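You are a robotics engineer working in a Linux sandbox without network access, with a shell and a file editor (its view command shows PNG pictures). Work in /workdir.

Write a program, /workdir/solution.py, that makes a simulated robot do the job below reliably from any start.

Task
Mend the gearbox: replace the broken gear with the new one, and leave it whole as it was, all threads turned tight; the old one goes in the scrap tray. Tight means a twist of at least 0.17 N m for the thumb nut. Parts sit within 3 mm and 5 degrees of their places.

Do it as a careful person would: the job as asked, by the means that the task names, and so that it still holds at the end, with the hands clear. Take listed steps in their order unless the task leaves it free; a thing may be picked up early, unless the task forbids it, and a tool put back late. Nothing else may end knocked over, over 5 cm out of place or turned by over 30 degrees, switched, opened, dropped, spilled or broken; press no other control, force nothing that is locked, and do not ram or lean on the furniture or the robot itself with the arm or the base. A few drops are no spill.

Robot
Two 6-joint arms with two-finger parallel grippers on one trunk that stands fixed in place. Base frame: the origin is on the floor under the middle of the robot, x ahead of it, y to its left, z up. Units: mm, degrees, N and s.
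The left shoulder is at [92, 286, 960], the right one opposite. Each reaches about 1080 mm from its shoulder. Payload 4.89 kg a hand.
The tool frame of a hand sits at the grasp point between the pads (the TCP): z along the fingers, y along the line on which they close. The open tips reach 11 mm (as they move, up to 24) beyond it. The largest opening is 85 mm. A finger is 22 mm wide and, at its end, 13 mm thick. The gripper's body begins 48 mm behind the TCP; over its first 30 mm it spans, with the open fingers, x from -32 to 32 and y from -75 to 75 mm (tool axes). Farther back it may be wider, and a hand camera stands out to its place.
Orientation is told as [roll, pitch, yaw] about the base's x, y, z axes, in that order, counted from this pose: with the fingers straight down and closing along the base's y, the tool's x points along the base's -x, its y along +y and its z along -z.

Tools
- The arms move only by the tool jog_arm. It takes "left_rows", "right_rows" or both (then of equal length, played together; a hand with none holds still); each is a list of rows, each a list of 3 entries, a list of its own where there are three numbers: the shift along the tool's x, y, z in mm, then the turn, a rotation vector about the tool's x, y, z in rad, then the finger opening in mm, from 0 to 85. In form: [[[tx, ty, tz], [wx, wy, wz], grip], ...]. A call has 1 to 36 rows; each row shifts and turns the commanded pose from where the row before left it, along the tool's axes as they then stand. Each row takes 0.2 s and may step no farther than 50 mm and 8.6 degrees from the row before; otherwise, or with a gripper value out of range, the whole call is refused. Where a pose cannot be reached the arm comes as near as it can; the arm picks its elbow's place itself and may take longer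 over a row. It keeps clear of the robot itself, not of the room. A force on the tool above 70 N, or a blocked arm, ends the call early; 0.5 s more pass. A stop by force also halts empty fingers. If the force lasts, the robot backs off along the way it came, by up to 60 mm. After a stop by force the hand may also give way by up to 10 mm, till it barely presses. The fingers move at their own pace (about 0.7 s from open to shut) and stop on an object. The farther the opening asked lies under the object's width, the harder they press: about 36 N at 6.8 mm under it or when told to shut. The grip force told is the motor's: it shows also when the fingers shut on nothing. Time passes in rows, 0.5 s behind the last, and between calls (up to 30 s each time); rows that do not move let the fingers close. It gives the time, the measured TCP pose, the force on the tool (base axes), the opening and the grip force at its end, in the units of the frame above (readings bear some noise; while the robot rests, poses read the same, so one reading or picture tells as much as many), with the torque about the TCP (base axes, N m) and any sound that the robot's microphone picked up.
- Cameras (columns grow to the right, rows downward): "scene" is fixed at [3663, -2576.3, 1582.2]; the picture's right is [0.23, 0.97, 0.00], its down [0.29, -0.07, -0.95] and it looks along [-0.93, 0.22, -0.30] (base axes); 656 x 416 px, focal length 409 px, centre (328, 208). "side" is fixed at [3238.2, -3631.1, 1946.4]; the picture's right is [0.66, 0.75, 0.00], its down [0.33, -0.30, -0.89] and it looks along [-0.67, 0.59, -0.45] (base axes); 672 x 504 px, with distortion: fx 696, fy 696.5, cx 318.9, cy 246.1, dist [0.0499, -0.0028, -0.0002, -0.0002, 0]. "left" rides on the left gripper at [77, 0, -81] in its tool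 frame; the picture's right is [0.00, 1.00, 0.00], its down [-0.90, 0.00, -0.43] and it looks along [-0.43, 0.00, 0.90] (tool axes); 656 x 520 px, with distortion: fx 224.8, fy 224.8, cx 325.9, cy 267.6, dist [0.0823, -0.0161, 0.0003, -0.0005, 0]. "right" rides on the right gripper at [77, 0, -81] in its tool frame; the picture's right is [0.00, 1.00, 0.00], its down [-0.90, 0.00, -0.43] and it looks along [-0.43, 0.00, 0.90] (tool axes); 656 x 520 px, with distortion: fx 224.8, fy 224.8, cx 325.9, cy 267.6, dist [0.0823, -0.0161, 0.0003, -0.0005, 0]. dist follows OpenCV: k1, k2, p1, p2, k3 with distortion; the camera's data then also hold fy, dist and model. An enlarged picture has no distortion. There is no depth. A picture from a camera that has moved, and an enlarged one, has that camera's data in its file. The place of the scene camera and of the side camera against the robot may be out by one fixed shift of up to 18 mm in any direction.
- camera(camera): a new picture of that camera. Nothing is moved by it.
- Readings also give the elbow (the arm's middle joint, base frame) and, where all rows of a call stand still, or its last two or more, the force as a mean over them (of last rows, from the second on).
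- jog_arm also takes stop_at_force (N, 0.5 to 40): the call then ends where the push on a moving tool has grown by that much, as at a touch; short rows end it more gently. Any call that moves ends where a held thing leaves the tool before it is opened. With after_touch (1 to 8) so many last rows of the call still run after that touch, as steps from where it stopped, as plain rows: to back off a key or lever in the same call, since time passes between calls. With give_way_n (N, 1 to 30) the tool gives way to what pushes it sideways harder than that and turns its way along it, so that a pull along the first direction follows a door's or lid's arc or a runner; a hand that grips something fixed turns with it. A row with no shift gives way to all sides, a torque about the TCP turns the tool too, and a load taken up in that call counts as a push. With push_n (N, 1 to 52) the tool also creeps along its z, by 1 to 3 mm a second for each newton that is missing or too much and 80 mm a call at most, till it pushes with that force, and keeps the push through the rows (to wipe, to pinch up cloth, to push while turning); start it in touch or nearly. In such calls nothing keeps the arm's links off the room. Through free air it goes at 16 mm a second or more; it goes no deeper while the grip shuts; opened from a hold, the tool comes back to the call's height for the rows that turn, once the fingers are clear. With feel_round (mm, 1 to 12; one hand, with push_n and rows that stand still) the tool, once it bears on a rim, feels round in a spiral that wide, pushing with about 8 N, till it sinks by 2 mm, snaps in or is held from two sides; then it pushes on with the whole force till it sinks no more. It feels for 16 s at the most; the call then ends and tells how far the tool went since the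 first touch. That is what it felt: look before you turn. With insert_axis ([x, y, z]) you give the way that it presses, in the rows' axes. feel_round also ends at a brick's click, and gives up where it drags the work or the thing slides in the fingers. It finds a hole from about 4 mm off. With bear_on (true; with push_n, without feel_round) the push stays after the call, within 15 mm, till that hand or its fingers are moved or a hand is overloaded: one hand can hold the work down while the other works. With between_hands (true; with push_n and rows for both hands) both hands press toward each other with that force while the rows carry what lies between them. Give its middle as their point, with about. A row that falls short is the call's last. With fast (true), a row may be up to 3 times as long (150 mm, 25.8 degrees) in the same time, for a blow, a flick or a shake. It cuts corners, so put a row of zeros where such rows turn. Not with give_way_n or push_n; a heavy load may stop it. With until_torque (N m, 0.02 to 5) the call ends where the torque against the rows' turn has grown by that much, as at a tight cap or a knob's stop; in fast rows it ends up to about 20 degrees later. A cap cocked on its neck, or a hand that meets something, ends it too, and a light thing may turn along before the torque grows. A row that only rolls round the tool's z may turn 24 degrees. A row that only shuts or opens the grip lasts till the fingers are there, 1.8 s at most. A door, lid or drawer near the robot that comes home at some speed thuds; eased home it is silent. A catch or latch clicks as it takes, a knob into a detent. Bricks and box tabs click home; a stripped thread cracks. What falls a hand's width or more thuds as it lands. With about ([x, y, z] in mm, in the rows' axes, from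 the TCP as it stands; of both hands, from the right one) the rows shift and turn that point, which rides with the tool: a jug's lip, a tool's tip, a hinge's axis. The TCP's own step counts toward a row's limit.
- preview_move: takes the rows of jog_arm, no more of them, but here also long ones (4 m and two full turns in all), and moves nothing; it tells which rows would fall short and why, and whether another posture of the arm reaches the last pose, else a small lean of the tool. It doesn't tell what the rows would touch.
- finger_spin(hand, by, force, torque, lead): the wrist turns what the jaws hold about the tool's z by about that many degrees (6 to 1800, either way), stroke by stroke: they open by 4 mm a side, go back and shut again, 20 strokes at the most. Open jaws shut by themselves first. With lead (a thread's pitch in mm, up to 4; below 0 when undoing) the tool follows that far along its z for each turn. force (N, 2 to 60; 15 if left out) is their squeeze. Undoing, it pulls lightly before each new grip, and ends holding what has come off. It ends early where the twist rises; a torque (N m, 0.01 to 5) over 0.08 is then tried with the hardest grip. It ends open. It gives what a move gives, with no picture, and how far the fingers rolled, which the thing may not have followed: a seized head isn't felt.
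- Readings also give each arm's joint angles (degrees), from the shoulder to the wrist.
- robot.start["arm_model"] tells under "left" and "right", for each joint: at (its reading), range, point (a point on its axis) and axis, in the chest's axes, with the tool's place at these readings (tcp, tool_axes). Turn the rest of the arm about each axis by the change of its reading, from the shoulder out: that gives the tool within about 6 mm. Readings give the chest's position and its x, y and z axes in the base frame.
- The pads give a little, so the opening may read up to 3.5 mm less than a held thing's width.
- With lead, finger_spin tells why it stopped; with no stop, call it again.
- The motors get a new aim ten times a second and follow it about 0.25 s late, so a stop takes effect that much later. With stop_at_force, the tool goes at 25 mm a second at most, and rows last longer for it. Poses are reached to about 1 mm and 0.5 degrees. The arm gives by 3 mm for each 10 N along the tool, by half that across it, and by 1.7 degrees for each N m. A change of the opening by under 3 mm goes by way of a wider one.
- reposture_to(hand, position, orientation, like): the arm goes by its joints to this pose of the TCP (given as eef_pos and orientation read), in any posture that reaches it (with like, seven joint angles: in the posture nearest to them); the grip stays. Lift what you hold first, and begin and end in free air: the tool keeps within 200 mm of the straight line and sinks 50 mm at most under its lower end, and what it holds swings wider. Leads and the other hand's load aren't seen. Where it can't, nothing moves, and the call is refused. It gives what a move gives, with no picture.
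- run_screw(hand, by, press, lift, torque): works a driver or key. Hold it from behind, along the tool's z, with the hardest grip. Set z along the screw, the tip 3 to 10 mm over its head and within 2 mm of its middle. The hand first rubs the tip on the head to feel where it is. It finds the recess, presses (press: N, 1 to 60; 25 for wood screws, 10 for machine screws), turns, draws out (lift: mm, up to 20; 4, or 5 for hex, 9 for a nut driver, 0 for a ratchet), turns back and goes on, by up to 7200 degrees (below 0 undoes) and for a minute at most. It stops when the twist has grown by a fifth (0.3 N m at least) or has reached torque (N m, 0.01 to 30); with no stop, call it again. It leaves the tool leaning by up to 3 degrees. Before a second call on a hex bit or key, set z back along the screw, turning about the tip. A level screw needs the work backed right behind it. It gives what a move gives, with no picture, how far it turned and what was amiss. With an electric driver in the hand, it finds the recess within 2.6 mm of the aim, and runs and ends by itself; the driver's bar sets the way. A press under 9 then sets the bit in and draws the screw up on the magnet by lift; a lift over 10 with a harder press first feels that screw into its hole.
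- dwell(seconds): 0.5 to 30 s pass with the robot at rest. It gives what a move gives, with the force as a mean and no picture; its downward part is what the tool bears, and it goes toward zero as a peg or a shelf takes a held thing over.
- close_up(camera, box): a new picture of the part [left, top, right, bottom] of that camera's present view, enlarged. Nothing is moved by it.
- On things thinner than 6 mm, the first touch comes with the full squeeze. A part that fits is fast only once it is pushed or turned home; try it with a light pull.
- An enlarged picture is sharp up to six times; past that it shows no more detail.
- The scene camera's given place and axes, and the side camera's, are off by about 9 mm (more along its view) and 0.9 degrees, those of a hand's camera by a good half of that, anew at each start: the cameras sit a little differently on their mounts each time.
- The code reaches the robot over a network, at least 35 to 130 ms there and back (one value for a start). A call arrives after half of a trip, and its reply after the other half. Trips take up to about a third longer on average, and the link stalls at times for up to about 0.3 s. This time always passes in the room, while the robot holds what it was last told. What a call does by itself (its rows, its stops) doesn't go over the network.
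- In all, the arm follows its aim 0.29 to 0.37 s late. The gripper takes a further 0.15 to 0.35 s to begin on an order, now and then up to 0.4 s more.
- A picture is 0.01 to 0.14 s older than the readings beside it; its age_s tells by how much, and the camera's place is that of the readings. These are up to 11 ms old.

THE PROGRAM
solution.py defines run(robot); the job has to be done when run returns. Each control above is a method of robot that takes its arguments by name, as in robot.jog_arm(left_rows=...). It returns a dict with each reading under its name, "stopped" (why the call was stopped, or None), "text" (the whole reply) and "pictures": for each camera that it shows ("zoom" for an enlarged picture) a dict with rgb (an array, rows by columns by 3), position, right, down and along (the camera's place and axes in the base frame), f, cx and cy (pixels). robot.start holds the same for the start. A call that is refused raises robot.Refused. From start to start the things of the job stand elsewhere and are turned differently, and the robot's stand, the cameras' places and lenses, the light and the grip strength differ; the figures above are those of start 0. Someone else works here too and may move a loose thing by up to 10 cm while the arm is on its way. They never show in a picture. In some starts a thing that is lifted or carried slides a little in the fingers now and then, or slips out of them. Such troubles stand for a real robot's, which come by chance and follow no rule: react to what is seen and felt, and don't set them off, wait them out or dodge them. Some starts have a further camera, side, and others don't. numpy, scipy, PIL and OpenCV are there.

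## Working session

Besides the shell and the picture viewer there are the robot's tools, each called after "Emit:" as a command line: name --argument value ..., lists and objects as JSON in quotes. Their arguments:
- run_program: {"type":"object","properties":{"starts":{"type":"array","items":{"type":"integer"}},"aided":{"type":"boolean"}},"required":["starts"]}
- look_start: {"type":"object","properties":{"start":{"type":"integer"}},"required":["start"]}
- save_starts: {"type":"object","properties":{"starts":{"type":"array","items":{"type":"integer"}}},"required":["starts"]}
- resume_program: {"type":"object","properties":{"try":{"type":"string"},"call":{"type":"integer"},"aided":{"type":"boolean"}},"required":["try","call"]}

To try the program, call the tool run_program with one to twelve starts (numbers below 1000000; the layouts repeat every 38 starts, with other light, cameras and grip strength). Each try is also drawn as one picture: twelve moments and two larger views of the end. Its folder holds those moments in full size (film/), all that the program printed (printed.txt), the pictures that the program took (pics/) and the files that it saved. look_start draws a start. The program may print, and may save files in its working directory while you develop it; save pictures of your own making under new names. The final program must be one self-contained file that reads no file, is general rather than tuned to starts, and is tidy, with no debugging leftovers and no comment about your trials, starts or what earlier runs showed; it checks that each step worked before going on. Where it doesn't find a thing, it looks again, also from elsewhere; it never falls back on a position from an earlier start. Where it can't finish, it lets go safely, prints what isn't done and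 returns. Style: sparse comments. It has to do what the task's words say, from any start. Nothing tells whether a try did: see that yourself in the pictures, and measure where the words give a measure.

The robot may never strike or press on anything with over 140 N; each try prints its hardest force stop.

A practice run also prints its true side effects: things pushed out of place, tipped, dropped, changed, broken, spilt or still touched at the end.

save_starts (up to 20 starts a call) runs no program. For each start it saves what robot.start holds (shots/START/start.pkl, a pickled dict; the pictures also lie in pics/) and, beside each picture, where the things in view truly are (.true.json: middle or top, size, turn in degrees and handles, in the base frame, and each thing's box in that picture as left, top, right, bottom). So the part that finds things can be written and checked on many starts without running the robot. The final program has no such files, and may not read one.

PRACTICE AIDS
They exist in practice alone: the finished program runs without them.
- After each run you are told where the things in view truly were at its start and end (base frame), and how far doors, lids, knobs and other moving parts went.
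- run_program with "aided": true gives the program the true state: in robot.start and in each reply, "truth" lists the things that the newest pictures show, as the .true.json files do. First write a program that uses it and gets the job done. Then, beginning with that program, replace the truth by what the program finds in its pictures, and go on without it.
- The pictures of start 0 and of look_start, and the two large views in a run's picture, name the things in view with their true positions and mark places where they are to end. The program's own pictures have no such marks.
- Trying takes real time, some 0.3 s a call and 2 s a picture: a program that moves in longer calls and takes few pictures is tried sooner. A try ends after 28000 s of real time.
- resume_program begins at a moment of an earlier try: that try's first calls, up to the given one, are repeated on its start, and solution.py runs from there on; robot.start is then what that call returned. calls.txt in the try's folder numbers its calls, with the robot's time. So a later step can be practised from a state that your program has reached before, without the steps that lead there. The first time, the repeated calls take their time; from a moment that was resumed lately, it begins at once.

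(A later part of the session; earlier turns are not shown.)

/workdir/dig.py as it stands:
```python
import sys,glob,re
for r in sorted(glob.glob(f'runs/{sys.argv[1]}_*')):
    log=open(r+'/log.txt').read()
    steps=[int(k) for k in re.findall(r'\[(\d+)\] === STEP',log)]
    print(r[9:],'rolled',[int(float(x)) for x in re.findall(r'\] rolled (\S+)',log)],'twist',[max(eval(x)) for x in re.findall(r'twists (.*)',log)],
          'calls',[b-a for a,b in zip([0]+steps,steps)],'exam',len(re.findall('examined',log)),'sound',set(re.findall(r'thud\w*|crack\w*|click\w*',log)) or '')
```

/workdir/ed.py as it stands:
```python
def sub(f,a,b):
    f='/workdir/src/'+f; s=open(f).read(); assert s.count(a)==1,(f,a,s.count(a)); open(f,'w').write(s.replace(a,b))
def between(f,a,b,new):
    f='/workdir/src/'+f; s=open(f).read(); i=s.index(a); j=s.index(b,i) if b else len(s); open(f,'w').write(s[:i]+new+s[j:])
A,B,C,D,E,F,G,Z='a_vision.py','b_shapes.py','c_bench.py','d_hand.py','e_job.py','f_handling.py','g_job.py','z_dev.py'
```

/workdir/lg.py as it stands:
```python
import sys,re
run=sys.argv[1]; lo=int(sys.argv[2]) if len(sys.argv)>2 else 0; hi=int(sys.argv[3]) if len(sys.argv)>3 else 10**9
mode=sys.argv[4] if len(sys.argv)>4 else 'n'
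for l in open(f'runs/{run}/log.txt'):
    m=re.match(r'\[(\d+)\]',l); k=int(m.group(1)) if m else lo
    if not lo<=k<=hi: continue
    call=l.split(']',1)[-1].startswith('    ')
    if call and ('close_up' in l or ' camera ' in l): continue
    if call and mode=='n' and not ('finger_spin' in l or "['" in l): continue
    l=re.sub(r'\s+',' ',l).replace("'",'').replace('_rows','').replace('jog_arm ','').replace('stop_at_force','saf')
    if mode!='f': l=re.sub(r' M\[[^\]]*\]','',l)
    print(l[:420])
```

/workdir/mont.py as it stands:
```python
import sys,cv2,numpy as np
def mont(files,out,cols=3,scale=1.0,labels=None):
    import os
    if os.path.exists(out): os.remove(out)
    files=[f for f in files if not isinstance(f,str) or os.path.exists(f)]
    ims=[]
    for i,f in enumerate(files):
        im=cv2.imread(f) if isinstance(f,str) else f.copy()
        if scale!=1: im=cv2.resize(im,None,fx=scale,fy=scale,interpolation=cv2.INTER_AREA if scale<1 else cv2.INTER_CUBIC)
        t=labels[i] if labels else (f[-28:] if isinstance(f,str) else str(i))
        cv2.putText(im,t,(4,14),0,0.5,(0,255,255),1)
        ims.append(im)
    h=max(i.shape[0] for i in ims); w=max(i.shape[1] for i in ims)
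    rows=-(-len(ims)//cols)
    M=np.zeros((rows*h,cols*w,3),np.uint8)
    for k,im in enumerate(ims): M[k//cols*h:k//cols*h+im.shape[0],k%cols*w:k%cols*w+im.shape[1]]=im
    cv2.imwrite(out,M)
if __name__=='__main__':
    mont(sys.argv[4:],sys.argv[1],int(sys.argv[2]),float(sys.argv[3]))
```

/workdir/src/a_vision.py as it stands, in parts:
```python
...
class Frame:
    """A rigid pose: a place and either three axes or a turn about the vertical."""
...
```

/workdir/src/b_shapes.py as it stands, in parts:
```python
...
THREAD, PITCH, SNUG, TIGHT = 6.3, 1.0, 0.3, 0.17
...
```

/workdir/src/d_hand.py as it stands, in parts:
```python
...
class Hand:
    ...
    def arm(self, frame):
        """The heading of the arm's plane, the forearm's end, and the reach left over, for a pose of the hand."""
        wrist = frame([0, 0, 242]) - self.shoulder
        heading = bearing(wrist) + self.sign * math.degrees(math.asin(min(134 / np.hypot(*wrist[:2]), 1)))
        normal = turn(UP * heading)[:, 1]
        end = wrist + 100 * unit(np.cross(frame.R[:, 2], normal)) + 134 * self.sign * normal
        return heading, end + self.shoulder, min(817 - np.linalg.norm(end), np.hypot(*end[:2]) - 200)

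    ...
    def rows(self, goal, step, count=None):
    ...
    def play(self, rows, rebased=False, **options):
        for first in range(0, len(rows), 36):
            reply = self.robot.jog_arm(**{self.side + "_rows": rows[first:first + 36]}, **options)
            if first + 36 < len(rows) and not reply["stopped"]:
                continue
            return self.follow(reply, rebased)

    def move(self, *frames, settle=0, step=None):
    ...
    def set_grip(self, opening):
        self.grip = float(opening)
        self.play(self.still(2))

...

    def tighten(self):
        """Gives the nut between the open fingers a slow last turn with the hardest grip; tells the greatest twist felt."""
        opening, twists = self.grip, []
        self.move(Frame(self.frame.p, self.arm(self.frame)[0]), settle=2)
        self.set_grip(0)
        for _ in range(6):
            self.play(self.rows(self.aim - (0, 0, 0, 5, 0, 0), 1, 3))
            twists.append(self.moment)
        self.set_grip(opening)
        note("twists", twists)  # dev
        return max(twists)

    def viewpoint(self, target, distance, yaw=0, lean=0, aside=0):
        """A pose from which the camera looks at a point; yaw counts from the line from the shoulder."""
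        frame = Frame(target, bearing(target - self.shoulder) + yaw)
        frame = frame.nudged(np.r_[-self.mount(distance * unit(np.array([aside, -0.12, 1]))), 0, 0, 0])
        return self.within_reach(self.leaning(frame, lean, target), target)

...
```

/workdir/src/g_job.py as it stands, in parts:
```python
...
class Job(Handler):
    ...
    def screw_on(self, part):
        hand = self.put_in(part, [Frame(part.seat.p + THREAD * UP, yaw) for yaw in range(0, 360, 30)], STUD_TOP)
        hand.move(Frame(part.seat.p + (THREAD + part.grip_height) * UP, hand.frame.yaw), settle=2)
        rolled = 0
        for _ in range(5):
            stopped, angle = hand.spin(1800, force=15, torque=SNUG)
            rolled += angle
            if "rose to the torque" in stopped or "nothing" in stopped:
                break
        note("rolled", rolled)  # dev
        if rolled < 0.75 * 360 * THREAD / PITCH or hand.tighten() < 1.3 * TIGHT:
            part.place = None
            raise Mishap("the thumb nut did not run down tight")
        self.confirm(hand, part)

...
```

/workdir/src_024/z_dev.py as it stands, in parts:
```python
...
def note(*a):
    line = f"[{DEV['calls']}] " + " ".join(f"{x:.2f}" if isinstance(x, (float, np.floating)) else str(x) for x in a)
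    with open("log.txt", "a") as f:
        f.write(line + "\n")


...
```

Emit:
run_program --starts '[76,77,78,79,80,81,82,83,84,85,86,87]'

```text
start 76: the program ran to its end; ended at 1126 s after 223 calls; force stops 0; side effects: none; picture: runs/031_start76/film.png
truly, at the start (base frame, mm): small gear middle [813.0, 140.0, 842.0], turned 18.0 degrees; small gear middle [887.0, 140.0, 842.0], turned 18.0 degrees; new gear middle [914.0, 219.0, 747.0], turned -147.0 degrees; gear cover middle [850.0, 140.0, 860.0], turned 0.0 degrees; thumb nut middle [782.0, 140.0, 862.0], turned 0.0 degrees; thumb nut middle [918.0, 140.0, 862.0], turned 0.0 degrees; broken gear middle [850.0, 140.0, 842.0], turned 0.0 degrees; scrap top [605.0, 118.0, 744.0], turned 28.0 degrees; scrap tray middle [605.0, 118.0, 754.0], turned 28.0 degrees; leaflet middle [798.0, 411.0, 873.0], turned -11.0 degrees; oil can middle [400.0, 540.0, 833.0], turned 12.0 degrees
truly, at the end (base frame, mm): small gear middle [813.0, 140.0, 842.0], turned 18.0 degrees; small gear middle [887.0, 140.0, 842.0], turned 18.0 degrees; new gear middle [850.0, 140.0, 842.0], turned -51.0 degrees; gear cover middle [851.0, 139.0, 860.0], turned 0.0 degrees; thumb nut middle [782.0, 140.0, 862.0], turned 147.0 degrees; thumb nut middle [918.0, 140.0, 862.0], turned -57.0 degrees; broken gear middle [606.0, 117.0, 751.0], turned -30.0 degrees; scrap top [605.0, 118.0, 744.0], turned 28.0 degrees; oil can middle [400.0, 540.0, 833.0], turned 12.0 degrees; scrap tray middle [605.0, 118.0, 754.0], turned 28.0 degrees
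Mishap: the new gear slipped out of the fingers
Mishap: the new gear slipped out of the fingers
The gearbox is mended.

start 77: the program ran to its end; ended at 1140 s after 200 calls; force stops 0; side effects: none; picture: runs/031_start77/film.png
truly, at the start (base frame, mm): small gear middle [840.0, -14.0, 842.0], turned -72.0 degrees; small gear middle [840.0, -87.0, 842.0], turned -72.0 degrees; new gear middle [761.0, -140.0, 747.0], turned -46.0 degrees; gear cover middle [840.0, -50.0, 860.0], turned -90.0 degrees; thumb nut middle [840.0, -118.0, 862.0], turned -90.0 degrees; broken gear middle [840.0, -50.0, 842.0], turned -90.0 degrees; scrap top [850.0, 109.0, 744.0], turned 170.0 degrees
truly, at the end (base frame, mm): small gear middle [840.0, -14.0, 842.0], turned -72.0 degrees; small gear middle [840.0, -87.0, 842.0], turned -72.0 degrees; new gear middle [840.0, -50.0, 842.0], turned 12.0 degrees; gear cover middle [841.0, -50.0, 860.0], turned -90.0 degrees; thumb nut middle [840.0, 18.0, 862.0], turned -123.0 degrees; thumb nut middle [840.0, -118.0, 862.0], turned -88.0 degrees; broken gear middle [849.0, 108.0, 751.0], turned 74.0 degrees; scrap top [850.0, 109.0, 744.0], turned 170.0 degrees
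The gearbox is mended.

start 78: the program ran to its end; ended at 1078 s after 201 calls; force stops 0; side effects: none; picture: runs/031_start78/film.png
truly, at the start (base frame, mm): small gear middle [840.0, 36.0, 842.0], turned -72.0 degrees; small gear middle [840.0, -37.0, 842.0], turned -72.0 degrees; new gear middle [736.0, 105.0, 747.0], turned 92.0 degrees; gear cover middle [840.0, 0.0, 860.0], turned -90.0 degrees; thumb nut middle [840.0, 68.0, 862.0], turned -90.0 degrees; thumb nut middle [840.0, -68.0, 862.0], turned -90.0 degrees; broken gear middle [840.0, 0.0, 842.0], turned -90.0 degrees; scrap top [855.0, 222.0, 744.0], turned -93.0 degrees
truly, at the end (base frame, mm): small gear middle [840.0, 36.0, 842.0], turned -72.0 degrees; small gear middle [840.0, -37.0, 842.0], turned -72.0 degrees; new gear middle [840.0, -1.0, 842.0], turned 13.0 degrees; gear cover middle [839.0, -1.0, 860.0], turned -90.0 degrees; thumb nut middle [840.0, 68.0, 862.0], turned -122.0 degrees; thumb nut middle [840.0, -68.0, 862.0], turned -110.0 degrees; broken gear middle [851.0, 222.0, 751.0], turned -151.0 degrees; scrap top [854.0, 221.0, 744.0], turned -93.0 degrees
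The gearbox is mended.

start 79: the program ran to its end; ended at 1186 s after 232 calls; force stops 0; side effects: none; picture: runs/031_start79/film.png
truly, at the start (base frame, mm): small gear middle [840.0, -14.0, 842.0], turned -72.0 degrees; small gear middle [840.0, -87.0, 842.0], turned -72.0 degrees; new gear middle [704.0, -130.0, 747.0], turned 162.0 degrees; gear cover middle [840.0, -50.0, 860.0], turned -90.0 degrees; thumb nut middle [840.0, 18.0, 862.0], turned -90.0 degrees; thumb nut middle [840.0, -118.0, 862.0], turned -90.0 degrees; broken gear middle [840.0, -50.0, 842.0], turned -90.0 degrees; scrap top [938.0, 87.0, 744.0], turned -55.0 degrees
truly, at the end (base frame, mm): small gear middle [840.0, -14.0, 842.0], turned -72.0 degrees; small gear middle [840.0, -87.0, 842.0], turned -72.0 degrees; new gear middle [840.0, -50.0, 842.0], turned -116.0 degrees; gear cover middle [840.0, -50.0, 860.0], turned -91.0 degrees; thumb nut middle [840.0, 18.0, 862.0], turned -156.0 degrees; thumb nut middle [840.0, -118.0, 862.0], turned 84.0 degrees; broken gear middle [939.0, 88.0, 751.0], turned -93.0 degrees; scrap top [938.0, 87.0, 744.0], turned -55.0 degrees
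Mishap: the cover slipped out of the fingers
Mishap: the thumb nut slipped out of the fingers
The gearbox is mended.

start 80: the program ran to its end; ended at 1491 s after 232 calls; force stops 0; side effects: none; picture: runs/031_start80/film.png
truly, at the start (base frame, mm): small gear middle [840.0, -14.0, 842.0], turned -72.0 degrees; small gear middle [840.0, -87.0, 842.0], turned -72.0 degrees; new gear middle [846.0, -198.0, 747.0], turned -118.0 degrees; gear cover middle [840.0, -50.0, 860.0], turned -90.0 degrees; thumb nut middle [840.0, 18.0, 862.0], turned -90.0 degrees; thumb nut middle [840.0, -118.0, 862.0], turned -90.0 degrees; broken gear middle [840.0, -50.0, 842.0], turned -90.0 degrees; scrap top [903.0, 176.0, 744.0], turned -82.0 degrees
truly, at the end (base frame, mm): small gear middle [840.0, -14.0, 842.0], turned -52.0 degrees; small gear middle [840.0, -87.0, 842.0], turned -53.0 degrees; new gear middle [840.0, -51.0, 842.0], turned -75.0 degrees; gear cover middle [841.0, -51.0, 860.0], turned -90.0 degrees; thumb nut middle [840.0, 18.0, 862.0], turned 122.0 degrees; thumb nut middle [840.0, -118.0, 862.0], turned -126.0 degrees; broken gear middle [901.0, 175.0, 751.0], turned -160.0 degrees; scrap top [903.0, 176.0, 744.0], turned -82.0 degrees
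Mishap: the thumb nut did not run down tight
The gearbox is mended.

start 81: the program ran to its end; ended at 1136 s after 210 calls; force stops 0; side effects: none; picture: runs/031_start81/film.png
truly, at the start (base frame, mm): small gear middle [790.0, 36.0, 842.0], turned -72.0 degrees; small gear middle [790.0, -37.0, 842.0], turned -72.0 degrees; new gear middle [686.0, -95.0, 747.0], turned 174.0 degrees; gear cover middle [790.0, 0.0, 860.0], turned -90.0 degrees; thumb nut middle [790.0, 68.0, 862.0], turned -90.0 degrees; thumb nut middle [790.0, -68.0, 862.0], turned -90.0 degrees; broken gear middle [790.0, 0.0, 842.0], turned -90.0 degrees; scrap top [938.0, 224.0, 744.0], turned -91.0 degrees
truly, at the end (base frame, mm): small gear middle [790.0, 36.0, 842.0], turned -72.0 degrees; small gear middle [790.0, -37.0, 842.0], turned -72.0 degrees; new gear middle [790.0, -1.0, 842.0], turned -116.0 degrees; gear cover middle [791.0, 0.0, 860.0], turned -90.0 degrees; thumb nut middle [790.0, 68.0, 862.0], turned -179.0 degrees; thumb nut middle [790.0, -68.0, 862.0], turned -62.0 degrees; broken gear middle [941.0, 225.0, 751.0], turned -150.0 degrees; scrap top [938.0, 224.0, 744.0], turned -91.0 degrees
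The gearbox is mended.

start 82: the program ran to its end; ended at 1077 s after 187 calls; force stops 0; side effects: none; picture: runs/031_start82/film.png
truly, at the start (base frame, mm): small gear middle [840.0, -114.0, 842.0], turned -72.0 degrees; small gear middle [840.0, -187.0, 842.0], turned -72.0 degrees; new gear middle [727.0, -127.0, 747.0], turned -101.0 degrees; gear cover middle [840.0, -150.0, 860.0], turned -90.0 degrees; thumb nut middle [840.0, -82.0, 862.0], turned -90.0 degrees; thumb nut middle [840.0, -218.0, 862.0], turned -90.0 degrees; broken gear middle [840.0, -150.0, 842.0], turned -90.0 degrees; scrap top [877.0, 141.0, 744.0], turned -102.0 degrees
truly, at the end (base frame, mm): small gear middle [840.0, -114.0, 842.0], turned -72.0 degrees; small gear middle [840.0, -187.0, 842.0], turned -72.0 degrees; new gear middle [840.0, -150.0, 842.0], turned -13.0 degrees; gear cover middle [841.0, -150.0, 860.0], turned -90.0 degrees; thumb nut middle [840.0, -82.0, 862.0], turned -153.0 degrees; thumb nut middle [840.0, -218.0, 862.0], turned -122.0 degrees; broken gear middle [875.0, 139.0, 751.0], turned -138.0 degrees; scrap top [876.0, 141.0, 744.0], turned -102.0 degrees
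The gearbox is mended.

start 83: the program ran to its end; ended at 1104 s after 193 calls; force stops 0; side effects: none; picture: runs/031_start83/film.png
truly, at the start (base frame, mm): small gear middle [790.0, 36.0, 842.0], turned -72.0 degrees; small gear middle [790.0, -37.0, 842.0], turned -72.0 degrees; new gear middle [752.0, -170.0, 747.0], turned -177.0 degrees; gear cover middle [790.0, 0.0, 860.0], turned -90.0 degrees; thumb nut middle [790.0, 68.0, 862.0], turned -90.0 degrees; thumb nut middle [790.0, -68.0, 862.0], turned -90.0 degrees; broken gear middle [790.0, 0.0, 842.0], turned -90.0 degrees; scrap top [747.0, 183.0, 744.0], turned -91.0 degrees; scrap tray middle [747.0, 183.0, 754.0], turned -91.0 degrees
truly, at the end (base frame, mm): small gear middle [790.0, 36.0, 842.0], turned -72.0 degrees; small gear middle [790.0, -37.0, 842.0], turned -72.0 degrees; new gear middle [790.0, 0.0, 842.0], turned -167.0 degrees; gear cover middle [791.0, 0.0, 860.0], turned -90.0 degrees; thumb nut middle [790.0, 68.0, 862.0], turned 59.0 degrees; thumb nut middle [790.0, -68.0, 862.0], turned -121.0 degrees; broken gear middle [748.0, 184.0, 751.0], turned -150.0 degrees; scrap top [747.0, 183.0, 744.0], turned -91.0 degrees; orange ball middle [747.0, -378.0, 765.0], turned 169.0 degrees
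The gearbox is mended.

start 84: the program ran to its end; ended at 1094 s after 197 calls; force stops 0; side effects: none; picture: runs/031_start84/film.png
truly, at the start (base frame, mm): small gear middle [790.0, -64.0, 842.0], turned -72.0 degrees; small gear middle [790.0, -137.0, 842.0], turned -72.0 degrees; new gear middle [684.0, -88.0, 747.0], turned -96.0 degrees; gear cover middle [790.0, -100.0, 860.0], turned -90.0 degrees; thumb nut middle [790.0, -32.0, 862.0], turned -90.0 degrees; thumb nut middle [790.0, -168.0, 862.0], turned -90.0 degrees; broken gear middle [790.0, -100.0, 842.0], turned -90.0 degrees; scrap top [843.0, 65.0, 744.0], turned -106.0 degrees; orange ball middle [797.0, -298.0, 765.0], turned -153.0 degrees; ball dish middle [797.0, -298.0, 749.0], turned -56.0 degrees
truly, at the end (base frame, mm): small gear middle [790.0, -64.0, 842.0], turned -72.0 degrees; small gear middle [790.0, -137.0, 842.0], turned -72.0 degrees; new gear middle [790.0, -100.0, 842.0], turned -14.0 degrees; gear cover middle [790.0, -100.0, 860.0], turned -90.0 degrees; thumb nut middle [790.0, -32.0, 862.0], turned 178.0 degrees; thumb nut middle [790.0, -168.0, 862.0], turned -152.0 degrees; broken gear middle [845.0, 66.0, 751.0], turned -150.0 degrees; scrap top [843.0, 65.0, 744.0], turned -106.0 degrees
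The gearbox is mended.

start 85: the program ran to its end; ended at 1064 s after 187 calls; force stops 0; side effects: none; picture: runs/031_start85/film.png
truly, at the start (base frame, mm): small gear middle [840.0, 136.0, 842.0], turned -72.0 degrees; small gear middle [840.0, 63.0, 842.0], turned -72.0 degrees; new gear middle [755.0, -142.0, 747.0], turned -125.0 degrees; gear cover middle [840.0, 100.0, 860.0], turned -90.0 degrees; thumb nut middle [840.0, 168.0, 862.0], turned -90.0 degrees; thumb nut middle [840.0, 32.0, 862.0], turned -90.0 degrees; broken gear middle [840.0, 100.0, 842.0], turned -90.0 degrees; scrap top [944.0, 394.0, 744.0], turned -82.0 degrees; orange ball middle [851.0, -279.0, 765.0], turned -158.0 degrees; ball dish middle [851.0, -279.0, 749.0], turned -61.0 degrees
truly, at the end (base frame, mm): small gear middle [840.0, 136.0, 842.0], turned -72.0 degrees; small gear middle [840.0, 63.0, 842.0], turned -72.0 degrees; new gear middle [840.0, 100.0, 842.0], turned 166.0 degrees; gear cover middle [841.0, 99.0, 860.0], turned -90.0 degrees; thumb nut middle [840.0, 168.0, 862.0], turned 145.0 degrees; thumb nut middle [840.0, 32.0, 862.0], turned -129.0 degrees; broken gear middle [945.0, 396.0, 751.0], turned 17.0 degrees; scrap top [944.0, 394.0, 744.0], turned -82.0 degrees
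The gearbox is mended.

start 86: the program ran to its end; ended at 1330 s after 282 calls; force stops 0; side effects: none; picture: runs/031_start86/film.png
truly, at the start (base frame, mm): small gear middle [790.0, -137.0, 842.0], turned -72.0 degrees; new gear middle [682.0, -145.0, 747.0], turned 117.0 degrees; gear cover middle [790.0, -100.0, 860.0], turned -90.0 degrees; thumb nut middle [790.0, -168.0, 862.0], turned -90.0 degrees; broken gear middle [790.0, -100.0, 842.0], turned -90.0 degrees; scrap top [817.0, 144.0, 744.0], turned -83.0 degrees
truly, at the end (base frame, mm): small gear middle [790.0, -64.0, 842.0], turned -72.0 degrees; small gear middle [790.0, -137.0, 842.0], turned -72.0 degrees; new gear middle [790.0, -100.0, 842.0], turned -167.0 degrees; gear cover middle [791.0, -100.0, 860.0], turned -90.0 degrees; thumb nut middle [790.0, -32.0, 862.0], turned 87.0 degrees; thumb nut middle [790.0, -168.0, 862.0], turned -152.0 degrees; broken gear middle [820.0, 144.0, 751.0], turned -150.0 degrees; scrap top [817.0, 144.0, 744.0], turned -83.0 degrees
Mishap: the thumb nut slipped out of the fingers
Mishap: the thumb nut was not taken: the fingers missed it
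The gearbox is mended.

start 87: the program ran to its end; ended at 1152 s after 217 calls; force stops 0; side effects: none; picture: runs/031_start87/film.png
truly, at the start (base frame, mm): small gear middle [790.0, -64.0, 842.0], turned -72.0 degrees; small gear middle [790.0, -137.0, 842.0], turned -72.0 degrees; new gear middle [696.0, -53.0, 747.0], turned 127.0 degrees; gear cover middle [790.0, -100.0, 860.0], turned -90.0 degrees; thumb nut middle [790.0, -32.0, 862.0], turned -90.0 degrees; thumb nut middle [790.0, -168.0, 862.0], turned -90.0 degrees; broken gear middle [790.0, -100.0, 842.0], turned -90.0 degrees; scrap top [750.0, 172.0, 744.0], turned -60.0 degrees; scrap tray middle [750.0, 172.0, 754.0], turned -60.0 degrees; orange ball middle [755.0, -480.0, 765.0], turned -155.0 degrees; ball dish middle [755.0, -480.0, 749.0], turned -58.0 degrees
truly, at the end (base frame, mm): small gear middle [790.0, -64.0, 842.0], turned -72.0 degrees; small gear middle [790.0, -137.0, 842.0], turned -72.0 degrees; new gear middle [790.0, -100.0, 842.0], turned -141.0 degrees; gear cover middle [790.0, -100.0, 860.0], turned -90.0 degrees; thumb nut middle [790.0, -32.0, 862.0], turned -158.0 degrees; thumb nut middle [790.0, -168.0, 862.0], turned -97.0 degrees; broken gear middle [751.0, 172.0, 751.0], turned -151.0 degrees; scrap top [750.0, 172.0, 744.0], turned -60.0 degrees
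The gearbox is mended.
```

```bash
cd /workdir && python dig.py 031
```

```text
start76 rolled [2179, 2185] twist [0.36, 0.31] calls [37, 16, 16, 13, 14, 56, 14, 27, 27] exam 2 sound 
start77 rolled [2165, 2085] twist [0.38, 0.51] calls [39, 17, 17, 13, 14, 16, 14, 38, 29] exam 1 sound 
start78 rolled [2145, 2180] twist [0.5, 0.7] calls [38, 16, 17, 13, 14, 27, 15, 29, 29] exam 1 sound 
start79 rolled [2173, 2162] twist [0.4, 0.45] calls [39, 17, 17, 17, 14, 16, 14, 29, 66] exam 3 sound {'thud'}
start80 rolled [2082, 2184, 2175] twist [0.2, 0.47, 0.4] calls [39, 17, 17, 13, 14, 18, 14, 69, 28] exam 1 sound 
start81 rolled [2227, 2181] twist [0.41, 0.37] calls [38, 17, 17, 14, 33, 18, 15, 27, 28] exam 0 sound 
start82 rolled [2167, 2138] twist [0.39, 0.61] calls [39, 17, 16, 13, 14, 16, 14, 27, 28] exam 0 sound 
start83 rolled [2172, 2172] twist [0.32, 0.27] calls [38, 18, 17, 14, 15, 18, 15, 27, 28] exam 0 sound 
start84 rolled [2192, 2167] twist [0.35, 0.42] calls [39, 16, 16, 13, 14, 16, 14, 39, 27] exam 1 sound 
start85 rolled [2244, 2177] twist [0.5, 0.45] calls [38, 17, 16, 13, 14, 16, 16, 27, 27] exam 0 sound 
start86 rolled [2167, 2167] twist [0.39, 0.39] calls [39, 64, 17, 13, 14, 16, 14, 74, 28] exam 6 sound {'thud'}
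start87 rolled [2186, 2161] twist [0.38, 0.47] calls [39, 16, 16, 13, 14, 16, 14, 58, 28] exam 2 sound 
```

```bash
cd /workdir && grep -h "twists" runs/031_start{77,78,80,82}/log.txt; python lg.py 031_start80 100 160 f | grep -v "locate\|grasp\|parking" | awk 'NR>8' | grep "insert\|finger_spin\|pinion\|seat\|push_n\|inspect\|twists\|MISHAP\|rolled\|examined" | cut -c1-260; echo; python lg.py 031_start77 170 195 f | cut -c1-240 | tail -22
```

```text
[166] twists [0.36, 0.36, 0.29, 0.2, 0.25, 0.38]
[195] twists [0.37, 0.51, 0.45, 0.46, 0.44, 0.49]
[167] twists [0.36, 0.5, 0.46, 0.32, 0.17, 0.31]
[196] twists [0.25, 0.22, 0.29, 0.61, 0.7, 0.47]
[159] twists [0.03, -0.01, 0.05, 0.12, 0.09, 0.2]
[199] twists [0.28, 0.37, 0.47, 0.43, 0.27, 0.33]
[227] twists [0.27, 0.4, 0.37, 0.38, 0.32, 0.33]
[154] twists [0.31, 0.18, 0.21, 0.25, 0.39, 0.33]
[182] twists [0.4, 0.48, 0.55, 0.45, 0.42, 0.61]
[111] inspect new gear [ -0.64 0.31 -32.21] [-0.39 -0.34 -0.04] was [ -1.22 0. -32.63] 0.92 
[113] inserting new gear 5.93 [-0.46 0.68 5.93] 
[114] 586.40 {right: 10, push_n: 8, give_way_n: 1} r [840.5, -49.0, 871.9] [0.4, 0.8, 88.3] F[0.9, -0.1, 7.1] M[0.04, 0.02, -0.01] w16.0 g43.9 
[114] inserting new gear 5.53 [-0.56 0.78 5.53] 
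[115] 594.00 {right: 35, push_n: 4} r [839.9, -49.1, 867.1] [0.5, 0.5, 88.2] F[1.1, 0.9, 3.8] M[0.03, -0.01, 0.02] w16.0 g44.0 
[115] inserted new gear 0.73 [-1.16 0.68 0.73] 
[118] seat new gear [ 0.01 -0.45 1.48] 0.28 -10.65 0.96 
[127] inspect cover [ -0.18 0.44 -29.03] [-0.11 0.11 -0.17] was [ -0.34 0. -29.02] 0.98 
[129] inserted cover 0.40 [-0.13 -0.16 0.4 ] 
[132] seat cover [-0.2 -0.53 0.04] 0.32 0.40 1.00 
[142] inspect thumb nut [ -1.56 -1.04 -26.3 ] [-0.77 -0.91 0.4 ] was [ -0.72 0. -26.82] 0.95 
[144] inserting thumb nut 4.67 [0.3 0.08 4.65] 
[145] 657.80 {left: 10, push_n: 8, give_way_n: 1} l [841.4, 17.1, 887.5] [0.8, 1.4, -15.1] F[-0.1, -1.5, 7.4] M[0.03, 0.04, -0.01] w24.6 g43.5 
[145] inserted thumb nut 0.36 [-1.3 -0.42 0.35] 
[148] 725.20 finger_spin {hand: left, by: 1800, lead: 1.0, force: 15, torque: 0.3} l [839.1, 18.4, 881.6] [0.2, 0.3, -165.8] F[-0.1, 0.0, 0.6] M[0.03, 0.01, -0.02] w35.7 g0.2 [fingers rolled: 1050.0, strokes: 7] 
[149] 788.50 finger_spin {hand: left, by: 1800, lead: 1.0, force: 15, torque: 0.3} l [839.7, 16.7, 879.4] [0.4, 0.2, -166.1] F[0.3, -0.2, -0.1] M[-0.02, -0.03, 0.03] w35.7 g0.0 [fingers rolled: 900.0, strokes: 6] 
[150] 823.20 finger_spin {hand: left, by: 1800, lead: 1.0, force: 15, torque: 0.3} l [840.2, 17.1, 879.7] [0.0, -0.8, -83.1] F[0.1, 0.6, 0.1] M[-0.01, 0.0, 0.02] w35.7 g0.1 [fingers rolled: 132.0, strokes: 4, stopped: the twist at the wrist rose to the torque 
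[150] rolled 2082.00 
[159] twists [0.03, -0.01, 0.05, 0.12, 0.09, 0.2] 
[159] MISHAP the thumb nut did not run down tight 

[178] inspect thumb nut [ -0.23 0.18 -25.67] [-0.62 -0.7 -0.7 ] was [ 0.42 0. -25.88] 0.94 
[179] 929.90 {right: 6} r [842.0, -118.0, 895.1] [0.6, 0.9, 16.2] F[-0.5, 0.5, -0.2] M[0.0, 0.02, -0.01] w24.4 g32.9 
[180] 932.80 {right: 13, saf: 8} r [841.2, -118.4, 890.8] [0.6, 1.0, 16.2] F[-1.5, 0.6, 0.9] M[-0.01, 0.07, -0.01] w24.4 g33.0 ["stopped in row 12 (right hand): the force on the tool changed by as much as was asked; the commanded pose now l
[180] inserting thumb nut 4.03 [ 0.03 -0.33 4.03] 
[181] 935.50 {right: 10, push_n: 8, give_way_n: 1} r [840.0, -118.6, 887.0] [0.4, 0.7, 16.2] F[2.0, 2.1, 7.2] M[-0.12, -0.01, -0.05] w24.4 g32.5 
[181] inserted thumb nut 0.23 [-1.17 -0.53 0.23] 
[182] 937.50 {right: 2} r [840.0, -118.6, 887.0] [0.4, 0.7, 16.2] F[-0.4, -0.1, 0.0] M[0.02, 0.01, -0.02] w38.0 g0.1 
[183] 938.90 {right: 3} r [839.7, -117.4, 883.3] [0.4, 0.2, 16.2] F[0.0, 0.0, -0.6] M[0.02, 0.06, 0.01] w38.0 g0.0 
[184] 1004.50 finger_spin {hand: right, by: 1800, lead: 1.0, force: 15, torque: 0.3} r [839.7, -118.4, 880.6] [0.2, 0.5, -142.9] F[0.4, 0.7, 0.4] M[-0.01, 0.01, 0.0] w36.8 g0.0 [fingers rolled: 1060.0, strokes: 7] 
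[185] 1066.80 finger_spin {hand: right, by: 1800, lead: 1.0, force: 15, torque: 0.3} r [839.7, -118.5, 879.6] [0.0, -0.5, -70.8] F[-0.2, 0.2, 0.6] M[0.0, 0.01, 0.02] w36.1 g0.1 [fingers rolled: 648.0, strokes: 6] 
[186] 1116.10 finger_spin {hand: right, by: 1800, lead: 1.0, force: 15, torque: 0.3} r [839.3, -117.7, 879.3] [-0.2, -0.2, -55.2] F[0.5, -0.1, -0.1] M[0.05, 0.04, 0.03] w36.1 g0.1 [fingers rolled: 377.0, strokes: 6, stopped: the twist at th
[186] rolled 2085.00 
[187] 1119.00 {right: 11} r [839.3, -117.8, 879.2] [-0.3, 0.0, 12.3] F[0.2, -0.3, 0.5] M[-0.01, -0.01, -0.04] w38.0 g0.1 
[188] 1120.60 {right: 2} r [839.7, -118.2, 879.3] [-0.3, 0.0, 12.3] F[0.7, -2.7, 0.3] M[-0.07, 0.05, 0.01] w24.3 g32.3 
[189] 1122.00 {right: 3} r [839.6, -118.3, 879.2] [0.0, 0.1, 8.3] F[-1.5, -5.3, 0.1] M[0.0, -0.08, 0.37] w24.3 g33.1 
[190] 1123.30 {right: 3} r [838.5, -118.4, 879.2] [0.1, 0.2, 3.2] F[-2.9, -6.0, 2.5] M[0.27, 0.0, 0.51] w24.3 g32.4 
[191] 1124.70 {right: 3} r [838.2, -118.1, 879.2] [0.0, 0.3, -1.9] F[-4.7, -6.1, 1.2] M[0.48, 0.04, 0.45] w24.3 g32.8 
[192] 1126.10 {right: 3} r [837.2, -117.6, 879.3] [-0.2, 0.4, -7.0] F[-6.8, -3.1, 1.5] M[0.22, 0.05, 0.46] w23.9 g32.8 
[193] 1127.40 {right: 3} r [836.7, -117.2, 879.4] [-0.1, 0.3, -12.0] F[-9.0, -4.9, 2.8] M[0.07, 0.18, 0.44] w24.2 g33.5 
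[194] 1128.80 {right: 3} r [837.1, -117.1, 879.4] [-0.1, 0.4, -16.8] F[-8.1, -1.6, 0.9] M[0.05, 0.05, 0.49] w24.2 g33.1 
[195] 1131.20 {right: 2} r [837.0, -117.1, 879.3] [-0.1, 0.4, -16.9] F[0.4, 0.1, 1.3] M[0.0, 0.02, 0.02] w38.8 g0.1 
[195] twists [0.37, 0.51, 0.45, 0.46, 0.44, 0.49] 
```

```bash
cd /workdir && python - <<'EOF'
from ed import *
between(D,"    def tighten(self):","    def viewpoint(self, target",'''    def tighten(self):
        """Turns the nut between the open fingers slowly on till the wrist has felt four firm twists; tells whether it has."""
        opening, firm = self.grip, 0
        self.move(Frame(self.frame.p, self.arm(self.frame)[0] + 45), settle=2)
        self.set_grip(0)
        twists = []  # dev
        for _ in range(28):
            self.play(self.rows(self.aim - (0, 0, 0, 5, 0, 0), 1, 3))
            twists.append(self.moment)  # dev
            firm += self.moment > 1.4 * TIGHT
            if firm == 4:
                break
        self.set_grip(opening)
        note("twists", twists)  # dev
        return firm == 4

''')
sub(G,"hand.tighten() < 1.3 * TIGHT","not hand.tighten()")
EOF
python lg.py 031_start80 100 118 f | cut -c1-200; grep -h "inserting new gear" runs/02[45]_*/log.txt runs/031_*/log.txt | wc -l; grep -c "inserting new gear" runs/02[45]_*/log.txt runs/031_*/log.txt | grep -v ":0" | xargs; grep -H "inserting new gear" runs/02[45]_*/log.txt runs/031_*/log.txt | cut -c6-100;  python mont.py v/a.jpg 3 0.7 runs/031_start80/fit_10[12]_* runs/031_start80/fit_111_*
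```

```text
[100] in tray 0.38 0.92 
[100] === STEP 4 
[101] 560.00 {right: 11} r [853.8, -44.3, 948.4] [0.1, -0.1, 25.6] F[0.2, -0.1, -0.3] M[0.01, 0.01, 0.0] w29.5 g0.0 
[102] pinion [-0.27 0.55 -0.16] 0.04 0.86 
[102] pinion [-0.37 0.45 -0.15] -0.02 0.92 
[102] grasp new gear right [ 845.92 -198.95 770.78 59.91 0. 0. ] cost -12.83 spare 109.69 16 True 
[103] 565.40 {right: 12} r [846.7, -199.9, 818.2] [0.0, 0.1, 60.0] F[0.0, 0.4, 0.3] M[0.0, -0.01, 0.0] w31.4 g0.1 
[104] locate new gear [ 845.66 -198.83 740.73] 10.10 blob [-0.04 -0.14 -1.15] was [ 0.25 -0.12 -1.15] 0.95 
[105] 567.00 {right: 2} r [846.2, -200.0, 783.7] [0.0, 0.1, 60.0] F[0.4, 0.4, 0.5] M[0.0, 0.01, 0.01] w31.4 g0.1 
[106] 568.70 {right: 5, saf: 8} r [846.6, -197.2, 771.9] [0.0, 0.1, 60.0] F[0.2, 0.0, 0.4] M[0.02, 0.0, 0.0] w31.4 g0.1 
[107] 570.30 {right: 2} r [846.6, -197.2, 772.2] [0.0, 0.1, 60.0] F[-1.0, 0.6, 0.3] M[0.05, -0.01, -0.01] w16.0 g44.4 
[108] 571.60 {right: 3, saf: 20} r [845.5, -198.6, 780.5] [0.0, 0.1, 60.0] F[0.1, -0.1, 0.5] M[0.03, 0.01, -0.01] w16.0 g43.9 
[109] 572.60 {right: 2} r [845.3, -198.6, 791.9] [0.0, 0.1, 60.0] F[0.1, -0.1, 0.4] M[-0.01, 0.04, 0.0] w16.0 g43.4 
[110] 576.90 {right: 18} r [840.0, -48.6, 896.2] [0.1, -0.1, 88.3] F[-0.6, -0.5, -0.5] M[0.0, -0.01, 0.02] w16.0 g43.6 
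[111] inspect new gear [ -0.64 0.31 -32.21] [-0.39 -0.34 -0.04] was [ -1.22 0. -32.63] 0.92 
[112] 579.20 {right: 6} r [839.9, -49.4, 885.5] [0.6, 0.5, 88.3] F[1.1, 0.4, -0.2] M[0.02, -0.03, -0.01] w16.0 g43.7 
[113] 583.70 {right: 24, saf: 8} r [840.6, -49.1, 872.3] [0.7, 0.8, 88.3] F[-1.1, 1.5, 2.2] M[0.07, 0.01, 0.01] w16.0 g44.0 ["stopped in row 20 (right hand): the force on the tool changed by as much a
[113] inserting new gear 5.93 [-0.46 0.68 5.93] 
[114] 586.40 {right: 10, push_n: 8, give_way_n: 1} r [840.5, -49.0, 871.9] [0.4, 0.8, 88.3] F[0.9, -0.1, 7.1] M[0.04, 0.02, -0.01] w16.0 g43.9 
[114] inserting new gear 5.53 [-0.56 0.78 5.53] 
[115] 594.00 {right: 35, push_n: 4} r [839.9, -49.1, 867.1] [0.5, 0.5, 88.2] F[1.1, 0.9, 3.8] M[0.03, -0.01, 0.02] w16.0 g44.0 
[115] inserted new gear 0.73 [-1.16 0.68 0.73] 
[116] 595.50 {right: 2} r [840.2, -49.6, 864.7] [0.9, 0.9, 88.6] F[-0.6, 0.3, -1.4] M[0.0, 0.01, -0.01] w30.1 g0.1 
[117] 597.90 {right: 9} r [840.3, -49.3, 914.4] [0.9, 0.9, 88.6] F[-0.4, 0.0, 0.5] M[0.0, -0.01, -0.02] w30.1 g0.1 
[118] seat new gear [ 0.01 -0.45 1.48] 0.28 -10.65 0.96 
[118] === STEP 5 
[118] grasp cover right [730.07 -60.06 768.58 -0.12 0. 0. ] cost -27.35 spare 166.30 16 True 
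12
runs/024_start62/log.txt:1 runs/025_start65/log.txt:1 runs/025_start67/log.txt:3 runs/025_start71/log.txt:3 runs/025_start75/log.txt:1 runs/031_start80/log.txt:2 runs/031_start81/log.txt:1
024_start62/log.txt:[113] inserting new gear 14.69 [-0.5   0.62 14.69] [-0.4  2.5  1.1]
025_start65/log.txt:[121] inserting new gear 13.84 [-0.56 -0.16 13.83] [-0.5  0.4 -0.1]
025_start67/log.txt:[145] inserting new gear 15.66 [-1.3   0.34 15.66] [0.6 0.3 0.8]
025_start67/log.txt:[146] inserting new gear 15.66 [-1.8   0.24 15.66] [-0.4 -0.9  6.9]
025_start67/log.txt:[147] inserting new gear 15.56 [-1.8   0.24 15.56] [0.3 1.  6. ]
025_start71/log.txt:[115] inserting new gear 15.80 [-1.17 -0.22 15.8 ] [-0.2  0.5  0.2]
025_start71/log.txt:[116] inserting new gear 15.80 [-1.17 -0.32 15.8 ] [ 1.4 -0.1  7.6]
025_start71/log.txt:[117] inserting new gear 15.00 [-0.07 -1.02 15.  ] [ 2.5 -0.2  3.6]
025_start75/log.txt:[133] inserting new gear 13.93 [ 0.58 -0.24 13.92] [-0.3 -3.   0.3]
031_start80/log.txt:[113] inserting new gear 5.93 [-0.46  0.68  5.93]
031_start80/log.txt:[114] inserting new gear 5.53 [-0.56  0.78  5.53]
031_start81/log.txt:[133] inserting new gear 12.80 [-0.02  0.04 12.8 ]
```

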